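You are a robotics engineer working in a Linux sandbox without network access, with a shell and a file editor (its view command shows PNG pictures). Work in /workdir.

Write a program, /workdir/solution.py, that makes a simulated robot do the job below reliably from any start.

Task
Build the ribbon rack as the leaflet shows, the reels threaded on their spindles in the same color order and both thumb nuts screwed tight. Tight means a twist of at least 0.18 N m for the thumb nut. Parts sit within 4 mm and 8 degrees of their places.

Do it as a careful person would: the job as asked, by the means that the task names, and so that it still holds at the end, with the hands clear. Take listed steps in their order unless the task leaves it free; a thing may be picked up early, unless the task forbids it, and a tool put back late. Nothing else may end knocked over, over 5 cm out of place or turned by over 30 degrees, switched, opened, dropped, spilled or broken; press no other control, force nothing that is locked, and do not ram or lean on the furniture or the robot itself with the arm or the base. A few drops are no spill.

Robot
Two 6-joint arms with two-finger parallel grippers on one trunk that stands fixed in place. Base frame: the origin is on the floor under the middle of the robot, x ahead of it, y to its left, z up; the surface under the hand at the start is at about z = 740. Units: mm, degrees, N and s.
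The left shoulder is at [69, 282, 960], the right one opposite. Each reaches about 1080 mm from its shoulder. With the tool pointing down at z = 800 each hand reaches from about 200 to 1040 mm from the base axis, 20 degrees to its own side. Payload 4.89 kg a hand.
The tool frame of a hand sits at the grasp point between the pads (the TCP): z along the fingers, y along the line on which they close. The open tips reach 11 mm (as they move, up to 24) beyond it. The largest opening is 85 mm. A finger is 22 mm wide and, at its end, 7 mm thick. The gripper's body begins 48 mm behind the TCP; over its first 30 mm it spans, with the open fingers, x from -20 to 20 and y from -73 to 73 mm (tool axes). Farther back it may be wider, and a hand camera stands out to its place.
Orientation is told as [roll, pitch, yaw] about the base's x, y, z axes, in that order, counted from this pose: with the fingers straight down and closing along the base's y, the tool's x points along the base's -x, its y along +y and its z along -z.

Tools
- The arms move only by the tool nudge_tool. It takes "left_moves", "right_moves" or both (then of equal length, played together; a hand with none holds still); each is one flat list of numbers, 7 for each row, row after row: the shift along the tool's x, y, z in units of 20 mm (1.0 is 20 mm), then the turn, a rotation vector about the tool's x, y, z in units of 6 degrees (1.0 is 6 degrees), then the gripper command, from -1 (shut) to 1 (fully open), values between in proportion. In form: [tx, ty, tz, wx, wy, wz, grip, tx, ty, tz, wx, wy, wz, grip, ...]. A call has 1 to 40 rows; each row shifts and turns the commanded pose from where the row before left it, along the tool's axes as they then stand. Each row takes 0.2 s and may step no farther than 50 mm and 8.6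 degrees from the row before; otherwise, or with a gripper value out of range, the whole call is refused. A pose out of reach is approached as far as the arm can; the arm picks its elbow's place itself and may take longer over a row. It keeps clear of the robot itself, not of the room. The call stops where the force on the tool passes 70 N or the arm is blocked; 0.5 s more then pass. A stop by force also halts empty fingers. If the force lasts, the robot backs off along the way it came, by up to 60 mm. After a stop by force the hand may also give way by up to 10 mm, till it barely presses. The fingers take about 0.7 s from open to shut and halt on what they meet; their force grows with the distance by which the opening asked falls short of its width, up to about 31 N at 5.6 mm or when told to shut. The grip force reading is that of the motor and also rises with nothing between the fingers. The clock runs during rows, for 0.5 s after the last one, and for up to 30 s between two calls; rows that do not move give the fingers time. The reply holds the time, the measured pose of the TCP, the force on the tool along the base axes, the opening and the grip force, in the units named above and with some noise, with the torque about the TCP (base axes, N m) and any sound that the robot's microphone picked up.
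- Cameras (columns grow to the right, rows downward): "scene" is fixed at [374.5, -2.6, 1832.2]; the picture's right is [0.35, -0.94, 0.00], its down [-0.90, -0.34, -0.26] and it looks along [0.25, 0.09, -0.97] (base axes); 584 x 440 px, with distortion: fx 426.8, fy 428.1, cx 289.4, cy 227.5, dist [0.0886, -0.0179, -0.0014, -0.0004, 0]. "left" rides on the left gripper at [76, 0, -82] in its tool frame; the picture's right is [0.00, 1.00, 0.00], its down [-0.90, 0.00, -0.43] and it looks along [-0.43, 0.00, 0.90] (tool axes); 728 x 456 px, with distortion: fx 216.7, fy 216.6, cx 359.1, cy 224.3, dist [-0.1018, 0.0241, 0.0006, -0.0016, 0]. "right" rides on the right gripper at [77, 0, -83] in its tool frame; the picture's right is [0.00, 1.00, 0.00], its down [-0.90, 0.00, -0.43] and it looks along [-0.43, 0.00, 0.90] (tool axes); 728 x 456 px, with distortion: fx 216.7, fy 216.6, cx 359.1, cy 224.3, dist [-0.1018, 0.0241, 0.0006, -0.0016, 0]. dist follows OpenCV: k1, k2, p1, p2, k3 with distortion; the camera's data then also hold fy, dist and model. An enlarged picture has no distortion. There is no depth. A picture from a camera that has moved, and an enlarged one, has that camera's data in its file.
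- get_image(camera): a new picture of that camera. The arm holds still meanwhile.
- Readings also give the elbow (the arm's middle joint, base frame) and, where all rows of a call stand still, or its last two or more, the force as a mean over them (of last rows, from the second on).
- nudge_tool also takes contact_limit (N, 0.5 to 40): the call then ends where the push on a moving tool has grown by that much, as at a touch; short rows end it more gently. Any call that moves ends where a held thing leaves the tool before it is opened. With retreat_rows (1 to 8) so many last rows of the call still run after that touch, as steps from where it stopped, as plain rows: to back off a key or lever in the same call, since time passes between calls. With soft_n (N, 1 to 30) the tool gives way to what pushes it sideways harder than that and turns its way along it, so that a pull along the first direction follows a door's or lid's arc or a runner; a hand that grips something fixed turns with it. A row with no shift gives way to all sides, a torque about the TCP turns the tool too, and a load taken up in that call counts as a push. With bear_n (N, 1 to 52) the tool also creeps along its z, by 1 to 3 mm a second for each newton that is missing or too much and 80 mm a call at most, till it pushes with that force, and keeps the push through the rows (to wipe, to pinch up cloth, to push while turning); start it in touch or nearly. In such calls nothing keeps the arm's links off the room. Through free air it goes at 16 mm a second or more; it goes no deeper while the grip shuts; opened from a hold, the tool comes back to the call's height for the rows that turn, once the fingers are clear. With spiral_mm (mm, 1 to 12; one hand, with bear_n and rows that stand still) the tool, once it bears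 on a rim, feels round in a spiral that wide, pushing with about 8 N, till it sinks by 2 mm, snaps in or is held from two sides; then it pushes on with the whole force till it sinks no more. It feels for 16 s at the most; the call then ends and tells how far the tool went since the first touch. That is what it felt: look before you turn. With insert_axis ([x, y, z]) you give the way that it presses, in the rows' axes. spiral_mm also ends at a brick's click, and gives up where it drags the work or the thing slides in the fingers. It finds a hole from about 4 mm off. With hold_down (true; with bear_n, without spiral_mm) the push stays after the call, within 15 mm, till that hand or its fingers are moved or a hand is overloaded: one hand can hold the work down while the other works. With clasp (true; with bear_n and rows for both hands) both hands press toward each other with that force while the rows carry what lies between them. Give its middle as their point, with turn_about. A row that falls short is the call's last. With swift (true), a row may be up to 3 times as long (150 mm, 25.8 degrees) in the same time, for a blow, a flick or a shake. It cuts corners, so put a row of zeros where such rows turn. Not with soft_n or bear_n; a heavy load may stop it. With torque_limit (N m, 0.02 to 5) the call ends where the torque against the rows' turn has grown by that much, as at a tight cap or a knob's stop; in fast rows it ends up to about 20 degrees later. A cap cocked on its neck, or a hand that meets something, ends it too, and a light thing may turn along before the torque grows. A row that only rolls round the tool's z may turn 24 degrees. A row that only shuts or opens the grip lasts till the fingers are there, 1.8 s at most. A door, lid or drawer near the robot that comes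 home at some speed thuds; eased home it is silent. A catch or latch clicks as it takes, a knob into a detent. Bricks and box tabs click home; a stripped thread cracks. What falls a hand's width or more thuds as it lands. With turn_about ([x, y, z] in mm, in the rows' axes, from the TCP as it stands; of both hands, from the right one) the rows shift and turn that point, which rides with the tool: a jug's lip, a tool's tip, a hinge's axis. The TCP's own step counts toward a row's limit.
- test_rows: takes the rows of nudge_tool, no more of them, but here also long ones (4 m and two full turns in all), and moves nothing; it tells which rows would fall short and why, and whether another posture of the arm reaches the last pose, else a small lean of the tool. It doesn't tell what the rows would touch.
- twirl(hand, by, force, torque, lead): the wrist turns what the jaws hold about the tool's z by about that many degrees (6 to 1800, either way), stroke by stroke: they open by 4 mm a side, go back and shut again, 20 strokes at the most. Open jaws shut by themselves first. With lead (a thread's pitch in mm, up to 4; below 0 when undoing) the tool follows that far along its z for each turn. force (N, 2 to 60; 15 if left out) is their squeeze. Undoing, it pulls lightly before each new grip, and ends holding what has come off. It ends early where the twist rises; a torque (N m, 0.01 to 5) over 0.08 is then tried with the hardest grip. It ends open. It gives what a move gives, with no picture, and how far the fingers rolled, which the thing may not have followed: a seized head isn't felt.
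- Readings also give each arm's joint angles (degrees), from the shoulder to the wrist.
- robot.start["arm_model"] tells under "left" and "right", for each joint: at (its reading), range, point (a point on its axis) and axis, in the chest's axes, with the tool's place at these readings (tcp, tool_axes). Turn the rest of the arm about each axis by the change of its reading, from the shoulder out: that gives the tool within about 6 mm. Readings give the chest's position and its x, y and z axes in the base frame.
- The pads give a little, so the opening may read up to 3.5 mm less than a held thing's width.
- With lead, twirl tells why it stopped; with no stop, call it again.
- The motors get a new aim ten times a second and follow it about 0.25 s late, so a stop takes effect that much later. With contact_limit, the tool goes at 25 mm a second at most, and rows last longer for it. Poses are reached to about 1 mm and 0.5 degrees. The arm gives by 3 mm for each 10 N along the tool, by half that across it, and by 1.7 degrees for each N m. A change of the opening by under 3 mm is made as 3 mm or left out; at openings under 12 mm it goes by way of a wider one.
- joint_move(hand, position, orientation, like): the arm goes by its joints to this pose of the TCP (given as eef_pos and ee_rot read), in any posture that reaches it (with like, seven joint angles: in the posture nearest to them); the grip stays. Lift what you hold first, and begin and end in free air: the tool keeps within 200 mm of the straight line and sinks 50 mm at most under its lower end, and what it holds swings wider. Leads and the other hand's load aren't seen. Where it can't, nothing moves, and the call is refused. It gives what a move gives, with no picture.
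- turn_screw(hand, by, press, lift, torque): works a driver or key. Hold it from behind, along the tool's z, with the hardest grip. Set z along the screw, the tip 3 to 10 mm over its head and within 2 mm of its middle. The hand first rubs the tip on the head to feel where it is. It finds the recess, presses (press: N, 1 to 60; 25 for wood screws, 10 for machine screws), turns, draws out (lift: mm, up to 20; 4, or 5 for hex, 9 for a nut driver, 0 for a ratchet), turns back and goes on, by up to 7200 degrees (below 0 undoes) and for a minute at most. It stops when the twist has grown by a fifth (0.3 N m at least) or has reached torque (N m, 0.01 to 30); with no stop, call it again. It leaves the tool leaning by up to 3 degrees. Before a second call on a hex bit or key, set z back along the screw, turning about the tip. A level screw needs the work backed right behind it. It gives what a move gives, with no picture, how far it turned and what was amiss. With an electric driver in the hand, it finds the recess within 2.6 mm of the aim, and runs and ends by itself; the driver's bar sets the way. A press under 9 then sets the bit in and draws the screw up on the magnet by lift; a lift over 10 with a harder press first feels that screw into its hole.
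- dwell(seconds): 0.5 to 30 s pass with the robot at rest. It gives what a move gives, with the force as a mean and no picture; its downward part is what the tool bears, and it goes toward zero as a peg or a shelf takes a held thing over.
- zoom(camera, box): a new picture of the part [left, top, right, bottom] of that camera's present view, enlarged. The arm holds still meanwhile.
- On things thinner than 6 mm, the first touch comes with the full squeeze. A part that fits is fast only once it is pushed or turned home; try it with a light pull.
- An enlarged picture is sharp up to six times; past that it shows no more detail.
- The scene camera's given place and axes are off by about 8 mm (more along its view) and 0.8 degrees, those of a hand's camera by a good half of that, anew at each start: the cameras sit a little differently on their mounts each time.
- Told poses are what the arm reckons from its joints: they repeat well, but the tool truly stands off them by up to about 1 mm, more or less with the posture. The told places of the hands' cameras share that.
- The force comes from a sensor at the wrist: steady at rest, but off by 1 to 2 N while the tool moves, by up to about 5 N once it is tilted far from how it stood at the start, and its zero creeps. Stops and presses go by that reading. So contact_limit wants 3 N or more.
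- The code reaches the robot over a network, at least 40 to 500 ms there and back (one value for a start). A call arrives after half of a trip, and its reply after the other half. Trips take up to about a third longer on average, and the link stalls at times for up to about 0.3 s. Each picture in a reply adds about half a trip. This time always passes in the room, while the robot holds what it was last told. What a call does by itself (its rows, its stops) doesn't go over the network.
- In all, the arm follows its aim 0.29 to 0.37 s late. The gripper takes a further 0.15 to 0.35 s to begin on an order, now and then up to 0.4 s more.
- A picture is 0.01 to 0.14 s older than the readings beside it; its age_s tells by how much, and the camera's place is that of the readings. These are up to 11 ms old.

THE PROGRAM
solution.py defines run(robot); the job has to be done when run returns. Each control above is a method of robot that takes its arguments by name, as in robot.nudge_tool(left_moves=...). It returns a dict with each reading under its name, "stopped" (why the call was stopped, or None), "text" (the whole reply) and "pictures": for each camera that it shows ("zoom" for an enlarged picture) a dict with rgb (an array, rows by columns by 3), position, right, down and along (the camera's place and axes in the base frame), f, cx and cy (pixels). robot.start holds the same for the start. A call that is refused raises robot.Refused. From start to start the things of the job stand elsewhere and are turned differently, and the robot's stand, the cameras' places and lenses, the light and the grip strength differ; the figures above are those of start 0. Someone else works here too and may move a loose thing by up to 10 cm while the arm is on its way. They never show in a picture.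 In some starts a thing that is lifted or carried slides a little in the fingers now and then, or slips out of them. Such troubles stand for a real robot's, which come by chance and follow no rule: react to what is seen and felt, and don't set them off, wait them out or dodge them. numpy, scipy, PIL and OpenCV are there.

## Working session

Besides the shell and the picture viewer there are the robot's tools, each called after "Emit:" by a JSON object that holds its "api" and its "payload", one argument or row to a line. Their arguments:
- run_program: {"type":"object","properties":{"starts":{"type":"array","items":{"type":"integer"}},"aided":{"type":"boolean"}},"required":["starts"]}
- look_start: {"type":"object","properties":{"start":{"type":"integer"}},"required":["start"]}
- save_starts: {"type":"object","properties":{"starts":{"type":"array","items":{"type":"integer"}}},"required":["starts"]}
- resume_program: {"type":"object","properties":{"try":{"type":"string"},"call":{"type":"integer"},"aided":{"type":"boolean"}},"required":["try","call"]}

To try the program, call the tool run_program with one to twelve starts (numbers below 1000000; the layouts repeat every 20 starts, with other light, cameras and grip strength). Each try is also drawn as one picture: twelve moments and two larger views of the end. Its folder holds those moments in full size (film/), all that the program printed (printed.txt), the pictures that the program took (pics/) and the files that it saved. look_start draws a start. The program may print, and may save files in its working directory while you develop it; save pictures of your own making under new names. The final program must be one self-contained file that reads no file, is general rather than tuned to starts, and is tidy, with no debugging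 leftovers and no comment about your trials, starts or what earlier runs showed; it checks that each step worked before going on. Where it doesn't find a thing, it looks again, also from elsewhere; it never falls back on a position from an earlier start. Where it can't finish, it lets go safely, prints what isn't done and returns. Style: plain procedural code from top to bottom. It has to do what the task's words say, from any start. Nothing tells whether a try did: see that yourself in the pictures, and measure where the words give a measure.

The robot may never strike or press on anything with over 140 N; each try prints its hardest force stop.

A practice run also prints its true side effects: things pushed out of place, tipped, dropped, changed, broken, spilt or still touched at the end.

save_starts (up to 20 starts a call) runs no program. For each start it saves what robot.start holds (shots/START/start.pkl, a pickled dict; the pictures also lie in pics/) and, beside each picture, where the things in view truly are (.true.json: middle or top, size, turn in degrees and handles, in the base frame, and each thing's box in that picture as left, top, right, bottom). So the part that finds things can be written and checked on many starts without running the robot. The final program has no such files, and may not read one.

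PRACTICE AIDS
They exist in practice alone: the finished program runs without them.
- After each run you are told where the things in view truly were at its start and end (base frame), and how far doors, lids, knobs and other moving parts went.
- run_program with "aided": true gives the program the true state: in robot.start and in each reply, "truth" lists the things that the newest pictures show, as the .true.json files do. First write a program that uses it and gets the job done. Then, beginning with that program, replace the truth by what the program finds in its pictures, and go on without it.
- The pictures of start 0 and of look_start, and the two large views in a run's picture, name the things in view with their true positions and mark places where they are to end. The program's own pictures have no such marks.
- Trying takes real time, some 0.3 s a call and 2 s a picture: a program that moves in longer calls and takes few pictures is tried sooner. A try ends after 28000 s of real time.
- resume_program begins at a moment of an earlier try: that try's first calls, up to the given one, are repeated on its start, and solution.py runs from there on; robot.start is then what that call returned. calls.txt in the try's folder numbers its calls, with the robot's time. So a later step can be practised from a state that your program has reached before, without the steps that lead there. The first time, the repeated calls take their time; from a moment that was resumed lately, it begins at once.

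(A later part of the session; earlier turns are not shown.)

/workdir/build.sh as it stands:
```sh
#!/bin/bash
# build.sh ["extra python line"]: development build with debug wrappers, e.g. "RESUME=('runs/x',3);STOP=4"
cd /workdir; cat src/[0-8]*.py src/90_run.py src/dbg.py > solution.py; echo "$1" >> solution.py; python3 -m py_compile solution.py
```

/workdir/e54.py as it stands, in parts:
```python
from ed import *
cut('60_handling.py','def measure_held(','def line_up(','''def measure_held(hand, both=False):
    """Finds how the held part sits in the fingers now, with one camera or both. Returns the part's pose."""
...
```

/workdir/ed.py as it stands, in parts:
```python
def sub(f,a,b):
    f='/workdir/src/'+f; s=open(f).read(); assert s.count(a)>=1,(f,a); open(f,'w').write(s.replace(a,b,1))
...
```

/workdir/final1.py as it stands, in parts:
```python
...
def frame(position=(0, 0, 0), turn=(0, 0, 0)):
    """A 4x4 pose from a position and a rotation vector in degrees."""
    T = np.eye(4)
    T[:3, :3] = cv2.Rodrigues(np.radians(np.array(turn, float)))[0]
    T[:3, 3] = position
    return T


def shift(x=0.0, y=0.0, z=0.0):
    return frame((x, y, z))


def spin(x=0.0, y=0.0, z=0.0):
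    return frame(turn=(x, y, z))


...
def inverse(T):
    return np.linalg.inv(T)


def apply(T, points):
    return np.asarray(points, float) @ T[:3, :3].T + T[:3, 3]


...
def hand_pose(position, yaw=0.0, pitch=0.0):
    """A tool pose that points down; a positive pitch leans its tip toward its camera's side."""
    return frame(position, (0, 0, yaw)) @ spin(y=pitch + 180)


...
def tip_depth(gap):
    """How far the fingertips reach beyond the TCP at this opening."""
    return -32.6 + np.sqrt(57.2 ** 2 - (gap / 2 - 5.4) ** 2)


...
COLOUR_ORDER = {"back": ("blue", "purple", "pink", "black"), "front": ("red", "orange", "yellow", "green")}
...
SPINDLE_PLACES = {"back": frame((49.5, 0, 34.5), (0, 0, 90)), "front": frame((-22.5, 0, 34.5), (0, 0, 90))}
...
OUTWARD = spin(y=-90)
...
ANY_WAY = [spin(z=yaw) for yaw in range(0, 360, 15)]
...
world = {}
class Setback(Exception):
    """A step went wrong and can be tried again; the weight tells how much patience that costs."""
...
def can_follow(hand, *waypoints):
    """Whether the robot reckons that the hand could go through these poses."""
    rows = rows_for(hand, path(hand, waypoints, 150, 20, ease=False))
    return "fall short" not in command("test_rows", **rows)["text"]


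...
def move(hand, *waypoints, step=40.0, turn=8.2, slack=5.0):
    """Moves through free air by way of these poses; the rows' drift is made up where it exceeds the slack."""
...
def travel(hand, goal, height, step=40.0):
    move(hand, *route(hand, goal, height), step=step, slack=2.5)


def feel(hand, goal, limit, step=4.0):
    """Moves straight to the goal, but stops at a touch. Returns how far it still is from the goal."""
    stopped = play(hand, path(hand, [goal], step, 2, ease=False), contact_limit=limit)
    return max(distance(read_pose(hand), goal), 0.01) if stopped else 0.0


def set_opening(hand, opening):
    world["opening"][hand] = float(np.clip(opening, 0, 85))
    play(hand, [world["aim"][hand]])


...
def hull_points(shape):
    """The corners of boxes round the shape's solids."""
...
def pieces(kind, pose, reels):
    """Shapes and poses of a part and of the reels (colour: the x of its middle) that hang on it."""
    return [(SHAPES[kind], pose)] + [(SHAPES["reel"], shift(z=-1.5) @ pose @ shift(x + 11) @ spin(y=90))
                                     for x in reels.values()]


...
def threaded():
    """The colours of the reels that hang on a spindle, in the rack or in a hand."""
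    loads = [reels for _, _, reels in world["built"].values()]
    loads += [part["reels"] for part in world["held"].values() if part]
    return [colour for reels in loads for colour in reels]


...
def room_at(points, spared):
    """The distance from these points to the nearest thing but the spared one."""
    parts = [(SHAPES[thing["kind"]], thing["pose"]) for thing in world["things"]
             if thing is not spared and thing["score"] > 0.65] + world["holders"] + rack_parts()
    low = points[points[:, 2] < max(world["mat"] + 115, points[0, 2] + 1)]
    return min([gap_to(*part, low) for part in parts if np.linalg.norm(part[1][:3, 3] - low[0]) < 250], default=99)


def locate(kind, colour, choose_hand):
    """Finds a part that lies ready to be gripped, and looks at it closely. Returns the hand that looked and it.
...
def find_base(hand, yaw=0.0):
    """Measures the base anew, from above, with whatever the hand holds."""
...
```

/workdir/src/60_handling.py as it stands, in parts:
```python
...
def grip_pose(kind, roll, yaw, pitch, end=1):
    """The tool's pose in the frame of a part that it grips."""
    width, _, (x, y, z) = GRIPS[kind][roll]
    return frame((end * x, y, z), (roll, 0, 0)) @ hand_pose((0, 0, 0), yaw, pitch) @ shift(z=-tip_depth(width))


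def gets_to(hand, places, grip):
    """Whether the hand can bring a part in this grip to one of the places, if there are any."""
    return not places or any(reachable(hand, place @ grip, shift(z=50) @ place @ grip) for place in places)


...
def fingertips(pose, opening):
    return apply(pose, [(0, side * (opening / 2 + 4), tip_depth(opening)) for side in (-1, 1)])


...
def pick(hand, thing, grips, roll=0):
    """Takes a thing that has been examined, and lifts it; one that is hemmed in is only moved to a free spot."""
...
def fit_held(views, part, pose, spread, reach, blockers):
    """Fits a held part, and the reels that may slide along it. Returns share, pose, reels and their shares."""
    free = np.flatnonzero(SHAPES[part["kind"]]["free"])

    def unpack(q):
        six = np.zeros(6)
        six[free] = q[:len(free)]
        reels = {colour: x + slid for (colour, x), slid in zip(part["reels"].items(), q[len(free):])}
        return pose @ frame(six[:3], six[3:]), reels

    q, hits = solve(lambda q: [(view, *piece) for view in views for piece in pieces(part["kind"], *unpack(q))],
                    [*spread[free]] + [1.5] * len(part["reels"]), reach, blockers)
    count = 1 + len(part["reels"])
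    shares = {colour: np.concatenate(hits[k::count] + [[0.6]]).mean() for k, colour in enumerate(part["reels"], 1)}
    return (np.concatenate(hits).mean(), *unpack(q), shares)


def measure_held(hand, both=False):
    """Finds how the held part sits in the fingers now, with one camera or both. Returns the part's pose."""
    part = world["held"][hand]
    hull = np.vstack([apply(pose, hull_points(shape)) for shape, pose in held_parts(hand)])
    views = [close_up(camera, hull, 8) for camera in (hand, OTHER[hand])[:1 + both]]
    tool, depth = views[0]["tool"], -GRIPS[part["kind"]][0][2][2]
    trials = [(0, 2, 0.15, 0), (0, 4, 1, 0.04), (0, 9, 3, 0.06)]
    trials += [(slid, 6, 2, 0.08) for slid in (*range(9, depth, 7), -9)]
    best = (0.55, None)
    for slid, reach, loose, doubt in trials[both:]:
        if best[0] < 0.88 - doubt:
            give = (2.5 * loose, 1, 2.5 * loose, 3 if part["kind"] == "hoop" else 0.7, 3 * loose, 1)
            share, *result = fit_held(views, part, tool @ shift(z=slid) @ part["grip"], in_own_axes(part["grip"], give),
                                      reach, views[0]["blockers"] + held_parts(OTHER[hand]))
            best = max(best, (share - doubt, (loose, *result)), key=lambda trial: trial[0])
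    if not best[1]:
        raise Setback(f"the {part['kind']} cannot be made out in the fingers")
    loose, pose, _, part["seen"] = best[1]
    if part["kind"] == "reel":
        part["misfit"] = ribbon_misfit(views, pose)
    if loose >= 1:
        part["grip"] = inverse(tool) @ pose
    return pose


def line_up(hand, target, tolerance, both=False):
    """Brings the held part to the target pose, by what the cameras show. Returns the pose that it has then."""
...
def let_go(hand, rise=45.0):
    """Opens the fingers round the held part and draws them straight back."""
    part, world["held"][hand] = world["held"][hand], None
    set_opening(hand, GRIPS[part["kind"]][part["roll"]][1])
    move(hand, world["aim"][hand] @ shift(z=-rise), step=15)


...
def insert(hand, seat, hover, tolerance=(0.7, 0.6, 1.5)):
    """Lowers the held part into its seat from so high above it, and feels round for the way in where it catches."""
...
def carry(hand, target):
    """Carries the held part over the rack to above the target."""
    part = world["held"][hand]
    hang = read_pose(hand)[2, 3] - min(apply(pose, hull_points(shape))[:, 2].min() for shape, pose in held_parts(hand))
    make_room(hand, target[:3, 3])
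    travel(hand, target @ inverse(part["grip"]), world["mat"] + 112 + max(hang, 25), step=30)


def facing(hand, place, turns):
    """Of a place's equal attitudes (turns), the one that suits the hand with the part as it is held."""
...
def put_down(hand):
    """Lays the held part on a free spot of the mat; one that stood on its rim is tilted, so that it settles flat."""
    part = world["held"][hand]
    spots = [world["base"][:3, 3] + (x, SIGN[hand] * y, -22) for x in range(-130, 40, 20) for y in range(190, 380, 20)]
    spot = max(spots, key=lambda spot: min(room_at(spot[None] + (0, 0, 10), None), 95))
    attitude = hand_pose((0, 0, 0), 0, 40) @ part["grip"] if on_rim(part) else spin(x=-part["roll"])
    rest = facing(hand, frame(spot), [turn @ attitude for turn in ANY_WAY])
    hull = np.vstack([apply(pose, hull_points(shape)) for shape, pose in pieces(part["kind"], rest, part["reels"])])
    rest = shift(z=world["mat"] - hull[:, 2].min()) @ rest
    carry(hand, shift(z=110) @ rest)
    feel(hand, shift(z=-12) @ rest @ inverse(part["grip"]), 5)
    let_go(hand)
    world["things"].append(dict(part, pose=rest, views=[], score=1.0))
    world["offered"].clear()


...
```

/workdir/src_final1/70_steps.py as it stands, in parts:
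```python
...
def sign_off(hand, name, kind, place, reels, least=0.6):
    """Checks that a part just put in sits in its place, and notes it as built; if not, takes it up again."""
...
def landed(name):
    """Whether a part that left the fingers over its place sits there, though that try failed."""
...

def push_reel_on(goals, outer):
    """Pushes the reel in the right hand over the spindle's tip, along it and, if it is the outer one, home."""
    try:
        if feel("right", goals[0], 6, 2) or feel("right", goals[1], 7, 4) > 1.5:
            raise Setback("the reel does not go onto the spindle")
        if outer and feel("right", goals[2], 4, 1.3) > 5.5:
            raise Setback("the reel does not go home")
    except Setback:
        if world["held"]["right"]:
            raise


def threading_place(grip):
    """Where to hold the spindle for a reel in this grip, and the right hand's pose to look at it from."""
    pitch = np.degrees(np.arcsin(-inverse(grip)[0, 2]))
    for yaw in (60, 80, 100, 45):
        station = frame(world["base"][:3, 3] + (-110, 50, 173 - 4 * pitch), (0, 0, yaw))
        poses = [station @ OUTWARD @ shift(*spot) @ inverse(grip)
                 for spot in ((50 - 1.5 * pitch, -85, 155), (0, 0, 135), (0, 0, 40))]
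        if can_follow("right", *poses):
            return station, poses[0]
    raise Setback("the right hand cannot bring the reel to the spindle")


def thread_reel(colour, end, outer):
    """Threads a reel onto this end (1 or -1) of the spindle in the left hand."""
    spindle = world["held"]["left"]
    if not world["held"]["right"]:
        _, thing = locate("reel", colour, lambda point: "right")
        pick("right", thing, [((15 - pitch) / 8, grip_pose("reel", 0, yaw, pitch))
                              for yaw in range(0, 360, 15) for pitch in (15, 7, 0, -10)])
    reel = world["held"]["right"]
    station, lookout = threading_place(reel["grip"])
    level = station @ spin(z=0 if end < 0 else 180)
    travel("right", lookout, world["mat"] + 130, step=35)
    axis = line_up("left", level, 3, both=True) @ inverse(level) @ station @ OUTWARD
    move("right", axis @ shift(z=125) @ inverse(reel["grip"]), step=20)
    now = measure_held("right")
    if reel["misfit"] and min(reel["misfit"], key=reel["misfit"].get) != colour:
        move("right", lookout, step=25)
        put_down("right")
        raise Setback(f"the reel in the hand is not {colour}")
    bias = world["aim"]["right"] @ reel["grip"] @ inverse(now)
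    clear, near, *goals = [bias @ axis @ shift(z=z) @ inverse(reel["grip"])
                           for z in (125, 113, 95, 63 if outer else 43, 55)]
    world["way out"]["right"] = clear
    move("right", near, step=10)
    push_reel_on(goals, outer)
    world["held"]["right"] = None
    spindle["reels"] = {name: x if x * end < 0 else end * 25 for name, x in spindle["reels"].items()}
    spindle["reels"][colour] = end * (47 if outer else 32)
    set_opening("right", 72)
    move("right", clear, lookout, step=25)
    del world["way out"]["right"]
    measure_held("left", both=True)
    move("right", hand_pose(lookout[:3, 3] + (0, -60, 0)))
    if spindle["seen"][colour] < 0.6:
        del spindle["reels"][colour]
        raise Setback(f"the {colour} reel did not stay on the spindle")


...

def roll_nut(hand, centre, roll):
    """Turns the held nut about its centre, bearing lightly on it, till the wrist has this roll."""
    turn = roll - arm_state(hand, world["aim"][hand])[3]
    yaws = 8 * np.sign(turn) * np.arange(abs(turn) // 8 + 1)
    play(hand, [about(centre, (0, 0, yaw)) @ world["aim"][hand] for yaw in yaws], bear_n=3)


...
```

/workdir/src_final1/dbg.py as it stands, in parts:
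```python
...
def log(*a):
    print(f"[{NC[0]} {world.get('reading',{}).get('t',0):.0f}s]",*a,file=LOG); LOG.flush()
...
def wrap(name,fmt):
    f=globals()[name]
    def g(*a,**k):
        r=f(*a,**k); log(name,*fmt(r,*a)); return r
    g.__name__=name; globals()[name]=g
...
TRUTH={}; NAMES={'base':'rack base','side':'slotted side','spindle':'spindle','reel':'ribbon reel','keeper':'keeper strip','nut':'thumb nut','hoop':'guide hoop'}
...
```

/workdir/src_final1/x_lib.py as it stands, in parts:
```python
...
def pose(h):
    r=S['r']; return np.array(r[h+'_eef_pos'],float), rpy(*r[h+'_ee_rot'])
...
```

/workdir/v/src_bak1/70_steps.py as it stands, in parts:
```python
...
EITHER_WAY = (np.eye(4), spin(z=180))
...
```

```bash
cd /workdir; cat ed.py; python3 - <<'EOF'
from ed import *
sub('60_handling.py','''[*spread[free]] + [1.5] * len(part["reels"]), reach, blockers)''','''[*spread[free]] + [max(reach / 2, 1.5)] * len(part["reels"]), reach, blockers)''')
sub('60_handling.py','''            give = (2.5 * loose, 1, 2.5 * loose, 3 if part["kind"] == "hoop" else 0.7, 3 * loose, 1)
''','''            along, sway = 0.6 if part["kind"] == "spindle" else 2.5, 3 if part["kind"] == "hoop" else 0.7
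            give = (along * loose, 1, 2.5 * loose, sway, 3 * loose, 1)
''')
sub('60_handling.py','''    rest = facing(hand, frame(spot), [turn @ attitude for turn in ANY_WAY])
    hull = np.vstack([apply(pose, hull_points(shape)) for shape, pose in pieces(part["kind"], rest, part["reels"])])
    rest = shift(z=world["mat"] - hull[:, 2].min()) @ rest
''','''    hull = np.vstack([apply(pose, hull_points(shape)) for shape, pose in pieces(part["kind"], attitude, part["reels"])])
    place = frame(spot - (0, 0, hull[:, 2].min()))
    rooms = [min(room_at(apply(place @ turn, hull), None), 15) for turn in ANY_WAY]
    rest = facing(hand, place, [turn @ attitude for turn, room in zip(ANY_WAY, rooms) if room > max(rooms) - 10])
''')
s=open('src/70_steps.py').read()
a=s.index('def push_reel_on'); b=s.index('def roll_nut')
new='''def threading_place(grip):
    """Where to hold the spindle for a reel in this grip, and the right hand's pose to look at it from."""
    pitch = np.degrees(np.arcsin(-inverse(grip)[0, 2]))
    for yaw in (60, 80, 100, 45):
        station = frame(world["base"][:3, 3] + (-110, 50, 173 - 4 * pitch), (0, 0, yaw))
        poses = [station @ OUTWARD @ shift(*spot) @ inverse(grip)
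                 for spot in ((50 - 1.5 * pitch, -85, 155), (0, 0, 135), (0, 0, 40))]
        if can_follow("right", *poses):
            return station, poses[0]
    raise Setback("the right hand cannot bring the reel to the spindle")


def hold_out(end, grip):
    """Holds this end (1 or -1) of the spindle out to the right hand, and measures it with both cameras.

    Returns the frame in its middle whose z runs out along that end, and the right hand's pose."""
    station, lookout = threading_place(grip)
    level = station @ spin(z=0 if end < 0 else 180)
    travel("right", lookout, world["mat"] + 130, step=35)
    return line_up("left", level, 3, both=True) @ inverse(level) @ station @ OUTWARD, lookout


def push_reel_on(tip, goal):
    """Pushes the reel in the right hand over the spindle's tip and along it; it may leave the fingers on the way."""
    try:
        if feel("right", tip, 6, 2) or feel("right", goal, 7, 4) > 1.5:
            raise Setback("the reel does not go onto the spindle")
    except Setback:
        if world["held"]["right"]:
            raise


def thread_reel(colour, end, x):
    """Threads a reel onto this end of the spindle in the left hand, to so far from the spindle's middle."""
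    spindle = world["held"]["left"]
    if not world["held"]["right"]:
        _, thing = locate("reel", colour, lambda point: "right")
        pick("right", thing, [((15 - pitch) / 8, grip_pose("reel", 0, yaw, pitch))
                              for yaw in range(0, 360, 15) for pitch in (15, 7, 0, -10)])
    reel = world["held"]["right"]
    axis, lookout = hold_out(end, reel["grip"])
    move("right", axis @ shift(z=125) @ inverse(reel["grip"]), step=20)
    now = measure_held("right")
    if reel["misfit"] and min(reel["misfit"], key=reel["misfit"].get) != colour:
        move("right", lookout, step=25)
        put_down("right")
        raise Setback(f"the reel in the hand is not {colour}")
    bias = world["aim"]["right"] @ reel["grip"] @ inverse(now)
    clear, near, *goals = [bias @ axis @ shift(z=z) @ inverse(reel["grip"]) for z in (125, 113, 95, x + 11)]
    world["way out"]["right"] = clear
    move("right", near, step=10)
    push_reel_on(*goals)
    world["held"]["right"] = None
    spindle["reels"][colour] = end * x
    set_opening("right", 72)
    move("right", world["way out"].pop("right"), lookout, step=25)
    measure_held("left", both=True)
    move("right", hand_pose(lookout[:3, 3] + (0, -60, 0)))
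    if spindle["seen"][colour] < 0.6:
        del spindle["reels"][colour]
        raise Setback(f"the {colour} reel did not stay on the spindle")


def push_home(colours, end):
    """Pushes the two reels on this end of the spindle up to its collar, with the right hand's fingertips."""
    tips = shift(z=3) @ hand_pose((0, 0, 0), 0, 15) @ shift(z=-tip_depth(32))
    world["opening"]["right"] = 32
    axis, lookout = hold_out(end, inverse(tips))
    clear, near, beyond = [axis @ shift(z=z) @ tips for z in (110, 82, 48)]
    move("right", clear, near, step=20)
    world["way out"]["right"] = clear
    if feel("right", beyond, 4, 1.6) > 13:
        raise Setback("the reels do not go up to the collar")
    world["held"]["left"]["reels"].update(zip(colours, (25 * end, 47 * end)))
    move("right", world["way out"].pop("right"), lookout, hand_pose(lookout[:3, 3] + (0, -60, 0)), step=25)


def fit_spindle(row):
    """Takes a spindle by its collar in the left hand, threads its four reels and lays it in the sides' slots."""
    name = f"{row} spindle"
    left_outer, left_inner, right_inner, right_outer = COLOUR_ORDER[row]
    if landed(name):
        return
    if not world["held"]["left"]:
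        _, thing = locate("spindle", None, lambda point: "left")
        pick("left", thing, [(0, grip_pose("spindle", 0, yaw, 0)) for yaw in (0, 180)])
        carry("left", facing("left", frame(world["base"][:3, 3] + (-110, 250, 113)), EITHER_WAY))
    for end, colours in ((1, (left_inner, left_outer)), (-1, (right_inner, right_outer))):
        for colour, x in zip(colours, (32, 54)):
            if colour not in threaded():
                thread_reel(colour, end, x)
        if not world["held"]["right"]:
            push_home(colours, end)
    spindle = world["held"]["left"]
    world["offered"][name] = ("left", "spindle", SPINDLE_PLACES[row], spindle["reels"])
    find_base("left", 90)
    place = world["base"] @ SPINDLE_PLACES[row]
    seat = next((place @ spin(x=lean) for lean in range(0, -40, -4)
                 if gets_to("left", [shift(z=12) @ place @ spin(x=lean)], inverse(spindle["grip"]))), place)
    carry("left", shift(z=62) @ seat)
    insert("left", seat, 54, (0.7, 0.9, 2.5))
    let_go("left", 70)
    sign_off("left", name, "spindle", SPINDLE_PLACES[row], spindle["reels"])


'''
open('src/70_steps.py','w').write(s[:a]+new+s[b:])
EOF
grep -n '"reels"' src/*.py | cut -c1-170
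```

```text
def sub(f,a,b):
    f='/workdir/src/'+f; s=open(f).read(); assert s.count(a)>=1,(f,a); open(f,'w').write(s.replace(a,b,1))
def cut(f,a,b,new):
    """replace from marker a up to (not incl.) marker b"""
    f='/workdir/src/'+f; s=open(f).read(); i=s.index(a); j=s.index(b,i+1) if b else len(s); open(f,'w').write(s[:i]+new+s[j:])
src/50_survey.py:134:            for piece in pieces(part["kind"], read_pose(hand) @ part["grip"], part["reels"])]
src/50_survey.py:140:    loads += [part["reels"] for part in world["held"].values() if part]
src/50_survey.py:294:                found.append({"kind": kind, "pose": pose, "spread": spread, "share": share, "reels": {},
src/60_handling.py:80:    blockers = rack_parts() + world["holders"] + pieces(kind, thing["pose"], thing["reels"])[1:]
src/60_handling.py:114:        reels = {colour: x + slid for (colour, x), slid in zip(part["reels"].items(), q[len(free):])}
src/60_handling.py:118:                    [*spread[free]] + [max(reach / 2, 1.5)] * len(part["reels"]), reach, blockers)
src/60_handling.py:119:    count = 1 + len(part["reels"])
src/60_handling.py:120:    shares = {colour: np.concatenate(hits[k::count] + [[0.6]]).mean() for k, colour in enumerate(part["reels"], 1)}
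src/60_handling.py:231:    hull = np.vstack([apply(pose, hull_points(shape)) for shape, pose in pieces(part["kind"], attitude, part["reels"])])
src/70_steps.py:85:    part = {"kind": kind, "reels": reels, "views": [], "spread": np.array(spread)}
src/70_steps.py:129:    world["built"][name] = (kind, place, part["reels"])
src/70_steps.py:225:    spindle["reels"][colour] = end * x
src/70_steps.py:231:        del spindle["reels"][colour]
src/70_steps.py:245:    world["held"]["left"]["reels"].update(zip(colours, (25 * end, 47 * end)))
src/70_steps.py:266:    world["offered"][name] = ("left", "spindle", SPINDLE_PLACES[row], spindle["reels"])
src/70_steps.py:274:    sign_off("left", name, "spindle", SPINDLE_PLACES[row], spindle["reels"])
```

```bash
cd /workdir; python3 - <<'EOF'
from ed import *
sub('70_steps.py','''    move("right", world["way out"].pop("right"), lookout, step=25)
''','''    move("right", clear, lookout, step=25)
    del world["way out"]["right"]
''')
sub('70_steps.py','''    move("right", world["way out"].pop("right"), lookout, hand_pose(lookout[:3, 3] + (0, -60, 0)), step=25)
''','''    move("right", clear, lookout, step=25)
    del world["way out"]["right"]
    move("right", hand_pose(lookout[:3, 3] + (0, -60, 0)))
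''')
EOF
cat >> src/dbg.py <<'EOF'
_feel=feel
def feel(hand,goal,limit,step=4.0):
    r=_feel(hand,goal,limit,step)
    if step==1.6: log('PUSH short',round(r,1),'F',world['reading']['left_ft_force'])
    return r
def reel_truth():
    t=TRUTH.get('now') or []
    if isinstance(t,dict): t=t.get('things') or [x for v in t.values() for x in (v['things'] if isinstance(v,dict) else v)]
    sp=[np.array(x['centre']) for x in t if x['name']=='spindle' and x['centre'][2]>830]
    return sorted(round(float(np.linalg.norm((np.array(x['centre'])-sp[0])[:2])),1) for x in t if sp and x['name']=='ribbon reel' and x['centre'][2]>830)
wrap('line_up',lambda r,h,*a:('true reels',reel_truth()) if world['held'][h]['kind']=='spindle' else ())
EOF
./build.sh "MAXSET=6;LIMIT=500;STOP=5"
```

```text
(no output)
```

Emit:
{"api": "run_program", "payload": {
  "starts": [405,411],
  "aided": true
}}

```text
start 405: the program ran to its end; ended at 931 s after 432 calls; force stops 0; side effects: none; picture: runs/056_start405/film.png
truly, at the start (base frame, mm): rack base middle [735.0, -50.0, 759.0], turned -90.0 degrees; slotted side middle [775.0, 105.0, 793.0], turned -90.0 degrees; keeper strip middle [536.0, 90.0, 756.0], turned -11.0 degrees; slotted side middle [775.0, 165.0, 793.0], turned -90.0 degrees; keeper strip middle [560.0, 310.0, 752.0], turned -76.0 degrees; spindle middle [765.0, 286.0, 765.0], turned 90.0 degrees; ribbon reel middle [795.0, -333.0, 759.0], turned -105.0 degrees; ribbon reel middle [626.0, -194.0, 759.0], turned -100.0 degrees; ribbon reel middle [596.0, -435.0, 759.0], turned -69.0 degrees; ribbon reel middle [810.0, -198.0, 759.0], turned -103.0 degrees; spindle middle [765.0, 336.0, 765.0], turned 90.0 degrees; ribbon reel middle [542.0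, -199.0, 759.0], turned 79.0 degrees; ribbon reel middle [798.0, -460.0, 759.0], turned -138.0 degrees; ribbon reel middle [723.0, -190.0, 759.0], turned -93.0 degrees; ribbon reel middle [714.0, -313.0, 759.0], turned -173.0 degrees; guide hoop middle [585.0, 135.0, 774.0], turned -90.0 degrees
truly, at the end (base frame, mm): rack base middle [735.0, -50.0, 759.0], turned -90.0 degrees; slotted side middle [749.0, -119.0, 797.0], turned -90.0 degrees; keeper strip middle [536.0, 90.0, 756.0], turned -11.0 degrees; slotted side middle [748.0, 19.0, 797.0], turned -90.0 degrees; keeper strip middle [560.0, 310.0, 752.0], turned -76.0 degrees; spindle middle [785.0, -50.0, 805.0], turned -180.0 degrees; ribbon reel middle [713.0, -2.0, 803.0], turned 179.0 degrees; ribbon reel middle [713.0, -24.0, 803.0], turned 179.0 degrees; ribbon reel middle [713.0, -74.0, 803.0], turned 0.0 degrees; ribbon reel middle [713.0, -96.0, 803.0], turned 0.0 degrees; spindle middle [713.0, -49.0, 805.0], turned 180.0 degrees; ribbon reel middle [784.0, -2.0, 803.0], turned 0.0 degrees; ribbon reel middle [785.0, -25.0, 803.0], turned -180.0 degrees; ribbon reel middle [784.0, -75.0, 803.0], turned 0.0 degrees; ribbon reel middle [785.0, -97.0, 803.0], turned 0.0 degrees; guide hoop middle [585.0, 135.0, 774.0], turned -90.0 degrees
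The ribbon rack is built.

start 411: the program ran to its end; ended at 913 s after 399 calls; force stops 0; side effects: none; picture: runs/056_start411/film.png
truly, at the start (base frame, mm): rack base middle [735.0, 0.0, 759.0], turned -90.0 degrees; slotted side middle [775.0, 155.0, 793.0], turned -90.0 degrees; keeper strip middle [575.0, 345.0, 756.0], turned 0.0 degrees; slotted side middle [775.0, 215.0, 793.0], turned -90.0 degrees; keeper strip middle [630.0, 345.0, 756.0], turned 0.0 degrees; spindle middle [765.0, 336.0, 765.0], turned 90.0 degrees; ribbon reel middle [896.0, -261.0, 751.0], turned -59.0 degrees; ribbon reel middle [553.0, -192.0, 759.0], turned 167.0 degrees; ribbon reel middle [597.0, -369.0, 759.0], turned 15.0 degrees; ribbon reel middle [786.0, -264.0, 759.0], turned -162.0 degrees; spindle middle [765.0, 386.0, 765.0], turned 90.0 degrees; ribbon reel middle [590.0, -65.0, 759.0], turned -156.0 degrees; ribbon reel middle [664.0, -283.0, 759.0], turned 30.0 degrees; ribbon reel middle [723.0, -165.0, 759.0], turned -5.0 degrees; ribbon reel middle [698.0, -395.0, 759.0], turned -34.0 degrees; guide hoop middle [585.0, 185.0, 774.0], turned -90.0 degrees
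truly, at the end (base frame, mm): rack base middle [735.0, 0.0, 759.0], turned -90.0 degrees; slotted side middle [748.0, -69.0, 797.0], turned -90.0 degrees; keeper strip middle [575.0, 345.0, 756.0], turned 0.0 degrees; slotted side middle [749.0, 69.0, 797.0], turned -90.0 degrees; keeper strip middle [630.0, 345.0, 756.0], turned 0.0 degrees; spindle middle [712.0, 1.0, 805.0], turned 180.0 degrees; ribbon reel middle [712.0, 48.0, 803.0], turned 180.0 degrees; ribbon reel middle [712.0, 26.0, 803.0], turned 0.0 degrees; ribbon reel middle [712.0, -24.0, 803.0], turned 180.0 degrees; ribbon reel middle [712.0, -46.0, 803.0], turned 0.0 degrees; spindle middle [784.0, 0.0, 805.0], turned 180.0 degrees; ribbon reel middle [784.0, 47.0, 803.0], turned 179.0 degrees; ribbon reel middle [784.0, 25.0, 803.0], turned 0.0 degrees; ribbon reel middle [784.0, -25.0, 803.0], turned 0.0 degrees; ribbon reel middle [784.0, -47.0, 803.0], turned 0.0 degrees; guide hoop middle [585.0, 185.0, 774.0], turned -90.0 degrees
The ribbon rack is built.
```

```bash
cd /workdir; for d in runs/056_*; do echo $d; grep -E "PUSH|true reels|SETBACK|contact_limit': 4|lower high|sight_part spindle|measure_held left spindle" $d/log.txt | cut -c1-200; done
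```

```text
runs/056_start405
[63 204s] lower high 0.46
[92 254s] lower high 0.75
[124 318s] measure_held left spindle [  0.03  -0.21 -12.47  -0.05   0.03  -0.17] 0.9 TE [-0.2  0.6  0.5]
[124 318s] line_up true reels [167.0]
[133 334s] measure_held left spindle [  0.07  -0.64 -12.22  -0.03  -0.21  -0.62] 0.92 TE [-0.5  0.8  0.8] pur1.0
[150 364s] measure_held left spindle [  0.03  -0.76 -11.83  -0.08  -0.3   -0.39] 0.92 TE [-0.8  0.7  0.9] pur1.0
[150 364s] line_up true reels [32.2, 167.0]
[159 379s] measure_held left spindle [  0.02  -0.9  -11.53  -0.08  -0.03  -0.59] 0.94 TE [-0.8  0.9  1.3] pur1.0 blu1.0
[166 390s] measure_held left spindle [ -0.04  -0.54 -11.61  -0.06  -0.    -0.42] 0.93 TE [-0.5  1.   1.1] pur1.0 blu1.0
[166 390s] line_up true reels [31.4, 54.2]
[168 399s]   call nudge_tool right {'contact_limit': 4} [582.2, -71.1, 888.9] F [1.2, 3.9, -0.6] M [-0.21, 0.0, -0.14] gap 32.7 | stopped in row 21 (right hand): touch; the commanded pose now lies on 
[168 399s] PUSH short 8.5 F [0.5, 0.4, -1.1]
[186 439s] measure_held left spindle [  0.36   1.26 -11.69   0.04  -0.15   0.48] 0.91 TE [-0.9  0.6  0.8] pur0.9 blu1.0
[186 439s] line_up true reels [25.6, 47.5, 167.0]
[195 455s] measure_held left spindle [  0.37   1.6  -11.61   0.03   0.02   0.37] 0.96 TE [-1.2 -0.1  0.8] pur0.9 blu1.0 pin1.0
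[210 482s] SETBACK the reel slipped out of the right hand
[216 495s] measure_held left spindle [ -0.13  -0.69 -11.89  -0.08  -0.21  -0.41] 0.91 TE [-0.8  0.9  0.3] pur0.9 blu1.0 pin0.8
[216 495s] line_up true reels [24.7, 32.2, 46.6]
[218 503s]   call nudge_tool right {'contact_limit': 4} [581.8, -68.6, 889.2] F [0.7, 3.9, -0.6] M [-0.2, -0.01, -0.19] gap 32.4 | stopped in row 20 (right hand): touch; the commanded pose now lies on
[218 503s] PUSH short 8.0 F [0.6, -0.2, -0.4]
[235 540s] measure_held left spindle [  0.58   1.49 -11.6    0.12  -0.01   0.05] 0.94 TE [-1.7  0.9  1.3] pur0.9 blu1.0 pin0.9
[235 540s] line_up true reels [25.1, 32.2, 47.0, 169.0]
[244 555s] measure_held left spindle [  0.67   1.43 -11.65   0.12   0.05  -0.31] 0.92 TE [-1.6  0.9  1.2] pur0.8 blu1.0 pin0.9 bla1.0
[250 565s] measure_held left spindle [  0.2    1.09 -11.43   0.1    0.    -0.34] 0.93 TE [-1.7 -0.2  1.2] pur0.9 blu1.0 pin0.8 bla1.0
[250 565s] line_up true reels [24.2, 32.2, 47.0, 55.6]
[252 573s]   call nudge_tool right {'contact_limit': 4} [586.1, -67.5, 888.9] F [0.7, 2.9, -1.1] M [-0.1, -0.06, -0.16] gap 32.1 | stopped in row 20 (right hand): touch; the commanded pose now lies on
[252 573s] PUSH short 7.2 F [0.0, 0.4, -0.5]
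[262 594s] measure_held left spindle [  0.45   0.38 -11.83   0.09  -0.13  -0.3 ] 0.72 TE [-0.2 -0.1  1.3] pur0.5 blu0.6 pin0.8 bla0.8
[264 597s] measure_held left spindle [  0.33   0.28 -11.65   0.09  -0.14  -0.32] 0.78 TE [-0.1 -0.3  0.5] pur0.6 blu1.0 pin0.7 bla0.8
[264 597s] line_up true reels [25.0, 25.0, 47.0, 47.0]
[266 608s] lower high 0.99
[272 618s] sight_part spindle [ 0.33 -0.67 -1.17  0.    0.13  0.11] 0.9 TE [-0.7  0.8 -1.6] 24.7 48.2 -25.4 -46.9
[298 672s] measure_held left spindle [  0.65  -0.37 -12.68   0.08   0.15  -0.05] 0.92 TE [-0.1  0.6  0. ]
[298 672s] line_up true reels [166.0]
[307 688s] measure_held left spindle [  0.41  -0.88 -12.34   0.08  -0.05  -0.75] 0.92 TE [-0.7  0.7  0.5] ora1.0
[323 717s] measure_held left spindle [  0.56  -0.88 -12.43   0.07  -0.13  -0.68] 0.93 TE [-0.7  0.8  0.3] ora1.0
[323 717s] line_up true reels [30.9, 167.0]
[332 732s] measure_held left spindle [  0.46  -0.8  -12.32   0.17   0.18  -0.68] 0.93 TE [-0.6  0.6  1.3] ora1.0 red1.0
[338 742s] measure_held left spindle [  0.95  -0.79 -12.07   0.17   0.23  -0.64] 0.93 TE [-0.7  0.4  1.2] ora1.0 red1.0
[338 742s] line_up true reels [30.9, 53.7]
[340 750s]   call nudge_tool right {'contact_limit': 4} [582.2, -70.4, 888.0] F [0.8, 3.5, -0.8] M [-0.17, -0.02, -0.18] gap 32.4 | stopped in row 20 (right hand): touch; the commanded pose now lies o
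[340 750s] PUSH short 8.2 F [-0.4, 0.3, -0.6]
[357 787s] measure_held left spindle [  0.98   0.99 -12.36   0.24   0.01   0.4 ] 0.91 TE [-1.8 -0.1  0.8] ora0.9 red1.0
[360 790s] measure_held left spindle [  0.86   1.27 -12.11   0.27   0.03   0.41] 0.92 TE [-1.2 -0.1  0.6] ora0.9 red1.0
[360 790s] line_up true reels [24.7, 46.6, 167.0]
[369 806s] measure_held left spindle [  0.91   1.25 -12.14   0.27   0.09   0.44] 0.92 TE [-1.2 -0.1  0.5] ora0.8 red1.0 yel0.9
[388 841s] measure_held left spindle [  1.13   0.96 -14.07   0.24   2.93   0.43] 0.92 TE [-1.  -0.   1.1] ora0.8 red1.0 yel0.9
[391 844s] measure_held left spindle [  1.35   1.12 -15.26   0.24   4.69   0.5 ] 0.91 TE [-0.8  1.1  0.7] ora0.9 red1.0 yel0.9
[394 847s] measure_held left spindle [  1.13   0.82 -15.35   0.24   4.63   0.46] 0.91 TE [-1.1  0.7  1. ] ora0.8 red1.0 yel0.9
[394 847s] line_up true reels [25.6, 31.4, 47.5, 166.0]
[403 861s] measure_held left spindle [  1.14   0.83 -15.77   0.24   4.65   0.43] 0.93 TE [-1.1  0.6  0.6] ora0.8 red0.9 yel0.9 gre1.0
[409 871s] measure_held left spindle [  1.18   1.   -15.76   0.24   4.64   0.39] 0.95 TE [-1.6  0.3  0.5] ora0.8 red1.0 yel0.9 gre1.0
[409 871s] line_up true reels [25.1, 32.2, 47.5, 55.6]
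[411 880s]   call nudge_tool right {'contact_limit': 4} [585.2, -68.1, 890.3] F [0.6, 4.0, -0.9] M [-0.23, -0.01, -0.23] gap 32.4 | stopped in row 20 (right hand): touch; the commanded pose now lies o
[411 880s] PUSH short 7.4 F [0.0, 0.6, 0.3]
[421 901s] measure_held left spindle [  1.13   0.11 -15.76   0.21   4.67  -0.02] 0.85 TE [-0.8  0.3  0.4] ora0.6 red0.9 yel0.8 gre0.9
[423 903s] measure_held left spindle [  1.18   0.1  -15.94   0.25   4.63  -0.07] 0.91 TE [0.1 0.2 0.2] ora0.6 red0.9 yel1.0 gre1.0
[423 903s] line_up true reels [25.0, 25.0, 47.0, 47.0]
[425 914s] lower high 0.53
[431 926s] sight_part spindle [-0.49 -0.52 -0.02  0.    0.2  -0.44] 0.83 TE [-0.7 -1.  -0.3] 25.9 47.2 -25.9 -45.5
runs/056_start411
[63 184s] lower high -0.05
[88 236s] lower high 0.35
[120 306s] measure_held left spindle [ -0.88   0.11 -12.39  -0.36  -0.37  -0.1 ] 0.91 TE [0.4 0.3 0.9]
[120 306s] line_up true reels [168.0]
[129 324s] measure_held left spindle [ -0.6   -0.18 -12.46  -0.36  -0.55  -0.54] 0.95 TE [0.1 0.3 0.9] pur1.0
[146 360s] measure_held left spindle [ -0.61  -0.56 -12.71  -0.32  -0.52  -0.75] 0.94 TE [-0.2  1.3  0.7] pur1.0
[146 360s] line_up true reels [31.4, 166.0]
[155 376s] measure_held left spindle [ -0.97  -0.34 -12.35  -0.33  -0.51  -0.47] 0.95 TE [0.  1.3 0.9] pur0.9 blu1.0
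[163 391s] measure_held left spindle [ -1.06  -0.12 -11.91  -0.31  -0.22  -0.36] 0.96 TE [0.  1.4 0.9] pur1.0 blu0.9
[163 391s] line_up true reels [31.4, 54.2]
[165 400s]   call nudge_tool right {'contact_limit': 4} [584.3, -21.0, 888.6] F [-0.6, -0.7, -3.3] M [0.32, -0.17, -0.05] gap 31.8 | stopped in row 19 (right hand): touch; the commanded pose now lies 
[165 400s] PUSH short 9.2 F [0.2, 0.6, -0.9]
[183 441s] measure_held left spindle [  0.07   0.14 -12.09  -0.38  -0.65   0.13] 0.93 TE [-0.6  0.2  0.6] pur1.0 blu1.0
[183 441s] line_up true reels [24.2, 47.0, 168.0]
[192 459s] measure_held left spindle [  0.06   0.05 -12.38  -0.38  -0.43   0.1 ] 0.97 TE [-0.5  0.1  0.1] pur1.0 blu1.0 pin1.0
[208 490s] measure_held left spindle [  0.03  -0.07 -12.37  -0.36  -0.45   0.02] 0.97 TE [-0.4  0.1  0.9] pur0.9 blu1.0 pin1.0
[208 490s] line_up true reels [24.2, 32.2, 47.0, 168.0]
[217 507s] measure_held left spindle [ -0.04   0.23 -12.2   -0.37  -0.42  -0.1 ] 0.95 TE [-0.7  0.2  1.1] pur0.9 blu1.0 pin0.9 bla1.0
[223 518s] measure_held left spindle [  0.08   0.05 -12.27  -0.37  -0.4   -0.15] 0.95 TE [-0.5  0.2  1. ] pur1.0 blu1.0 pin0.9 bla1.0
[223 518s] line_up true reels [24.2, 32.2, 47.0, 54.2]
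[225 528s]   call nudge_tool right {'contact_limit': 4} [584.2, -19.1, 886.1] F [0.2, -0.7, -2.8] M [0.25, -0.11, -0.01] gap 32.9 | stopped in row 20 (right hand): touch; the commanded pose now lies o
[225 528s] PUSH short 8.7 F [0.1, 0.7, -1.0]
[233 547s] measure_held left spindle [ -0.1   -0.63 -12.3   -0.37  -0.5   -0.23] 0.77 TE [ 0.1 -0.1  0.9] pur1.0 blu0.6 pin0.8 bla0.8
[235 550s] measure_held left spindle [ -0.31  -0.61 -12.49  -0.4   -0.55  -0.1 ] 0.83 TE [ 0.6 -0.3  0.6] pur0.6 blu0.6 pin0.9 bla0.8
[235 550s] line_up true reels [25.0, 25.0, 47.0, 47.0]
[237 562s] lower high 1.0
[243 573s] sight_part spindle [ 0.48 -0.11 -0.42  0.   -0.16 -0.02] 0.92 TE [ 0.6  1.1 -0.9] 24.9 47.7 -25.3 -46.6
[269 631s] measure_held left spindle [ -1.23   0.11 -12.88  -0.37   0.    -0.16] 0.91 TE [0.1 1.2 1.1]
[269 631s] line_up true reels [166.0]
[278 649s] measure_held left spindle [ -1.17  -0.13 -13.08  -0.36  -0.37  -0.28] 0.96 TE [0.  1.3 1. ] ora1.0
[296 687s] measure_held left spindle [ -0.75  -0.07 -13.01  -0.37  -0.03  -0.27] 0.97 TE [-0.   1.   0.9] ora1.0
[296 687s] line_up true reels [30.0, 167.0]
[305 704s] measure_held left spindle [ -0.7   -0.17 -12.84  -0.37  -0.13  -0.47] 0.97 TE [-0.2  1.1  1.1] ora1.0 red1.0
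[311 715s] measure_held left spindle [ -1.04  -0.01 -12.9   -0.35  -0.24  -0.55] 0.96 TE [0.2 1.4 0.8] ora1.0 red1.0
[311 715s] line_up true reels [30.0, 54.2]
[313 724s]   call nudge_tool right {'contact_limit': 4} [582.2, -20.8, 888.2] F [0.6, 0.0, -2.6] M [0.24, -0.11, 0.01] gap 31.8 | stopped in row 20 (right hand): touch; the commanded pose now lies on 
[313 724s] PUSH short 9.7 F [0.3, -0.2, -0.7]
[330 763s] measure_held left spindle [ -0.49   0.39 -12.77  -0.3   -0.26   0.32] 0.92 TE [-0.6  0.3  0.8] ora0.9 red1.0
[333 766s] measure_held left spindle [ -0.32   0.57 -12.88  -0.31  -0.18   0.34] 0.96 TE [-0.1  0.7  0.9] ora1.0 red1.0
[333 766s] line_up true reels [25.6, 47.5, 166.0]
[342 784s] measure_held left spindle [ -0.4    0.09 -12.67  -0.31  -0.18  -0.29] 0.96 TE [0.2 0.4 1.1] ora0.9 red1.0 yel1.0
[358 816s] measure_held left spindle [ -0.36   0.23 -12.73  -0.35   0.03  -0.02] 0.97 TE [-0.3  0.8  0.8] ora0.9 red1.0 yel1.0
[358 816s] line_up true reels [25.1, 31.4, 47.0, 166.0]
[367 833s] measure_held left spindle [ -0.28   0.54 -12.64  -0.35  -0.1    0.27] 0.95 TE [-0.4 -0.1  0.8] ora0.9 red1.0 yel0.9 gre1.0
[373 844s] measure_held left spindle [ -0.34   0.43 -12.5   -0.33  -0.1    0.18] 0.94 TE [-0.8  0.2  0.6] ora0.9 red1.0 yel0.9 gre1.0
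[376 848s] measure_held left spindle [ -0.35   0.55 -12.83  -0.31  -0.13   0.31] 0.93 TE [-0.1  0.3  1.3] ora0.9 red1.0 yel0.9 gre1.0
[376 848s] line_up true reels [24.7, 31.4, 47.5, 55.1]
[378 857s]   call nudge_tool right {'contact_limit': 4} [583.3, -19.6, 888.4] F [0.6, -1.1, -2.6] M [0.25, -0.08, 0.1] gap 32.5 | stopped in row 20 (right hand): touch; the commanded pose now lies on 
[378 857s] PUSH short 8.5 F [1.1, 0.6, -0.9]
[388 880s] measure_held left spindle [ -0.47  -0.1  -12.74  -0.3   -0.18   0.11] 0.82 TE [-0.1  0.1  1.3] ora0.3 red0.6 yel0.8 gre0.8
[390 883s] measure_held left spindle [ -0.44  -0.28 -12.89  -0.31  -0.17   0.07] 0.91 TE [0.2 0.1 1.1] ora0.7 red0.6 yel0.9 gre0.9
[390 883s] line_up true reels [25.0, 25.0, 47.0, 47.0]
[392 894s] lower high 0.7
[398 907s] sight_part spindle [ 1.15 -0.03 -0.08 -0.   -0.2  -0.3 ] 0.88 TE [ 0.6  1.2 -0.4] 25.7 46.9 -25.8 -47.0
```

```bash
cd /workdir; ./build.sh "MAXSET=6;LIMIT=500;STOP=5;PATIENCE=1
_insert=insert
def insert(hand,*a):
    if world['held'][hand]['kind']=='spindle': raise Setback('the spindle does not go home')
    return _insert(hand,*a)"
```

```text
(no output)
```

Emit:
{"api": "run_program", "payload": {
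  "starts": [405,412],
  "aided": true
}}

```text
start 405: the program ran to its end; ended at 626 s after 265 calls; force stops 0; side effects: none; picture: runs/057_start405/film.png
truly, at the start (base frame, mm): rack base middle [735.0, -50.0, 759.0], turned -90.0 degrees; slotted side middle [775.0, 105.0, 793.0], turned -90.0 degrees; keeper strip middle [536.0, 90.0, 756.0], turned -11.0 degrees; slotted side middle [775.0, 165.0, 793.0], turned -90.0 degrees; keeper strip middle [560.0, 310.0, 752.0], turned -76.0 degrees; spindle middle [765.0, 286.0, 765.0], turned 90.0 degrees; ribbon reel middle [795.0, -333.0, 759.0], turned -105.0 degrees; ribbon reel middle [626.0, -194.0, 759.0], turned -100.0 degrees; ribbon reel middle [596.0, -435.0, 759.0], turned -69.0 degrees; ribbon reel middle [810.0, -198.0, 759.0], turned -103.0 degrees; spindle middle [765.0, 336.0, 765.0], turned 90.0 degrees; ribbon reel middle [542.0, -199.0, 759.0], turned 79.0 degrees; ribbon reel middle [798.0, -460.0, 759.0], turned -138.0 degrees; ribbon reel middle [723.0, -190.0, 759.0], turned -93.0 degrees; ribbon reel middle [714.0, -313.0, 759.0], turned -173.0 degrees; guide hoop middle [585.0, 135.0, 774.0], turned -90.0 degrees
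truly, at the end (base frame, mm): rack base middle [735.0, -50.0, 759.0], turned -90.0 degrees; slotted side middle [748.0, -119.0, 797.0], turned -90.0 degrees; keeper strip middle [536.0, 90.0, 756.0], turned -11.0 degrees; slotted side middle [749.0, 19.0, 797.0], turned -90.0 degrees; keeper strip middle [560.0, 310.0, 752.0], turned -76.0 degrees; spindle middle [660.0, 144.0, 775.0], turned 73.0 degrees; ribbon reel middle [795.0, -333.0, 759.0], turned -105.0 degrees; ribbon reel middle [626.0, -194.0, 759.0], turned -100.0 degrees; ribbon reel middle [596.0, -435.0, 759.0], turned -69.0 degrees; ribbon reel middle [810.0, -198.0, 759.0], turned -103.0 degrees; spindle middle [765.0, 336.0, 765.0], turned 90.0 degrees; ribbon reel middle [710.0, 129.0, 775.0], turned -108.0 degrees; ribbon reel middle [688.0, 135.0, 775.0], turned 73.0 degrees; ribbon reel middle [636.0, 153.0, 776.0], turned -109.0 degrees; ribbon reel middle [613.0, 158.0, 775.0], turned -105.0 degrees; guide hoop middle [583.0, 135.0, 775.0], turned -90.0 degrees
Stopped, as the spindle does not go home. Not done: the back spindle, the front spindle, the right keeper strip, the left keeper strip, the right thumb nut, the left thumb nut, the guide hoop.

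start 412: the program ran to its end; ended at 683 s after 261 calls; force stops 0; side effects: none; picture: runs/057_start412/film.png
truly, at the start (base frame, mm): rack base middle [685.0, 50.0, 759.0], turned -90.0 degrees; slotted side middle [725.0, 205.0, 793.0], turned -90.0 degrees; keeper strip middle [479.0, 362.0, 752.0], turned 16.0 degrees; slotted side middle [725.0, 265.0, 793.0], turned -90.0 degrees; keeper strip middle [498.0, 201.0, 756.0], turned -167.0 degrees; spindle middle [715.0, 386.0, 765.0], turned 90.0 degrees; ribbon reel middle [821.0, -227.0, 758.0], turned -102.0 degrees; ribbon reel middle [492.0, -50.0, 759.0], turned -125.0 degrees; ribbon reel middle [595.0, -384.0, 758.0], turned -159.0 degrees; ribbon reel middle [729.0, -107.0, 759.0], turned -177.0 degrees; spindle middle [715.0, 436.0, 765.0], turned 90.0 degrees; ribbon reel middle [510.0, -216.0, 759.0], turned 26.0 degrees; ribbon reel middle [749.0, -353.0, 759.0], turned -139.0 degrees; ribbon reel middle [650.0, -102.0, 759.0], turned 170.0 degrees; ribbon reel middle [661.0, -246.0, 759.0], turned 75.0 degrees; guide hoop middle [535.0, 235.0, 774.0], turned -90.0 degrees
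truly, at the end (base frame, mm): rack base middle [685.0, 50.0, 759.0], turned -90.0 degrees; slotted side middle [699.0, -19.0, 797.0], turned -90.0 degrees; keeper strip middle [479.0, 362.0, 752.0], turned 16.0 degrees; slotted side middle [699.0, 119.0, 797.0], turned -90.0 degrees; keeper strip middle [498.0, 201.0, 756.0], turned -167.0 degrees; spindle middle [715.0, 386.0, 765.0], turned 90.0 degrees; ribbon reel middle [821.0, -227.0, 758.0], turned -102.0 degrees; ribbon reel middle [492.0, -50.0, 759.0], turned -125.0 degrees; ribbon reel middle [595.0, -384.0, 758.0], turned -159.0 degrees; ribbon reel middle [729.0, -107.0, 759.0], turned -177.0 degrees; spindle middle [555.0, 420.0, 775.0], turned 105.0 degrees; ribbon reel middle [600.0, 433.0, 775.0], turned -75.0 degrees; ribbon reel middle [579.0, 425.0, 776.0], turned 105.0 degrees; ribbon reel middle [530.0, 414.0, 775.0], turned -75.0 degrees; ribbon reel middle [509.0, 408.0, 775.0], turned 105.0 degrees; guide hoop middle [535.0, 235.0, 774.0], turned -90.0 degrees
Stopped, as the spindle does not go home. Not done: the back spindle, the front spindle, the right keeper strip, the left keeper strip, the right thumb nut, the left thumb nut, the guide hoop.
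```

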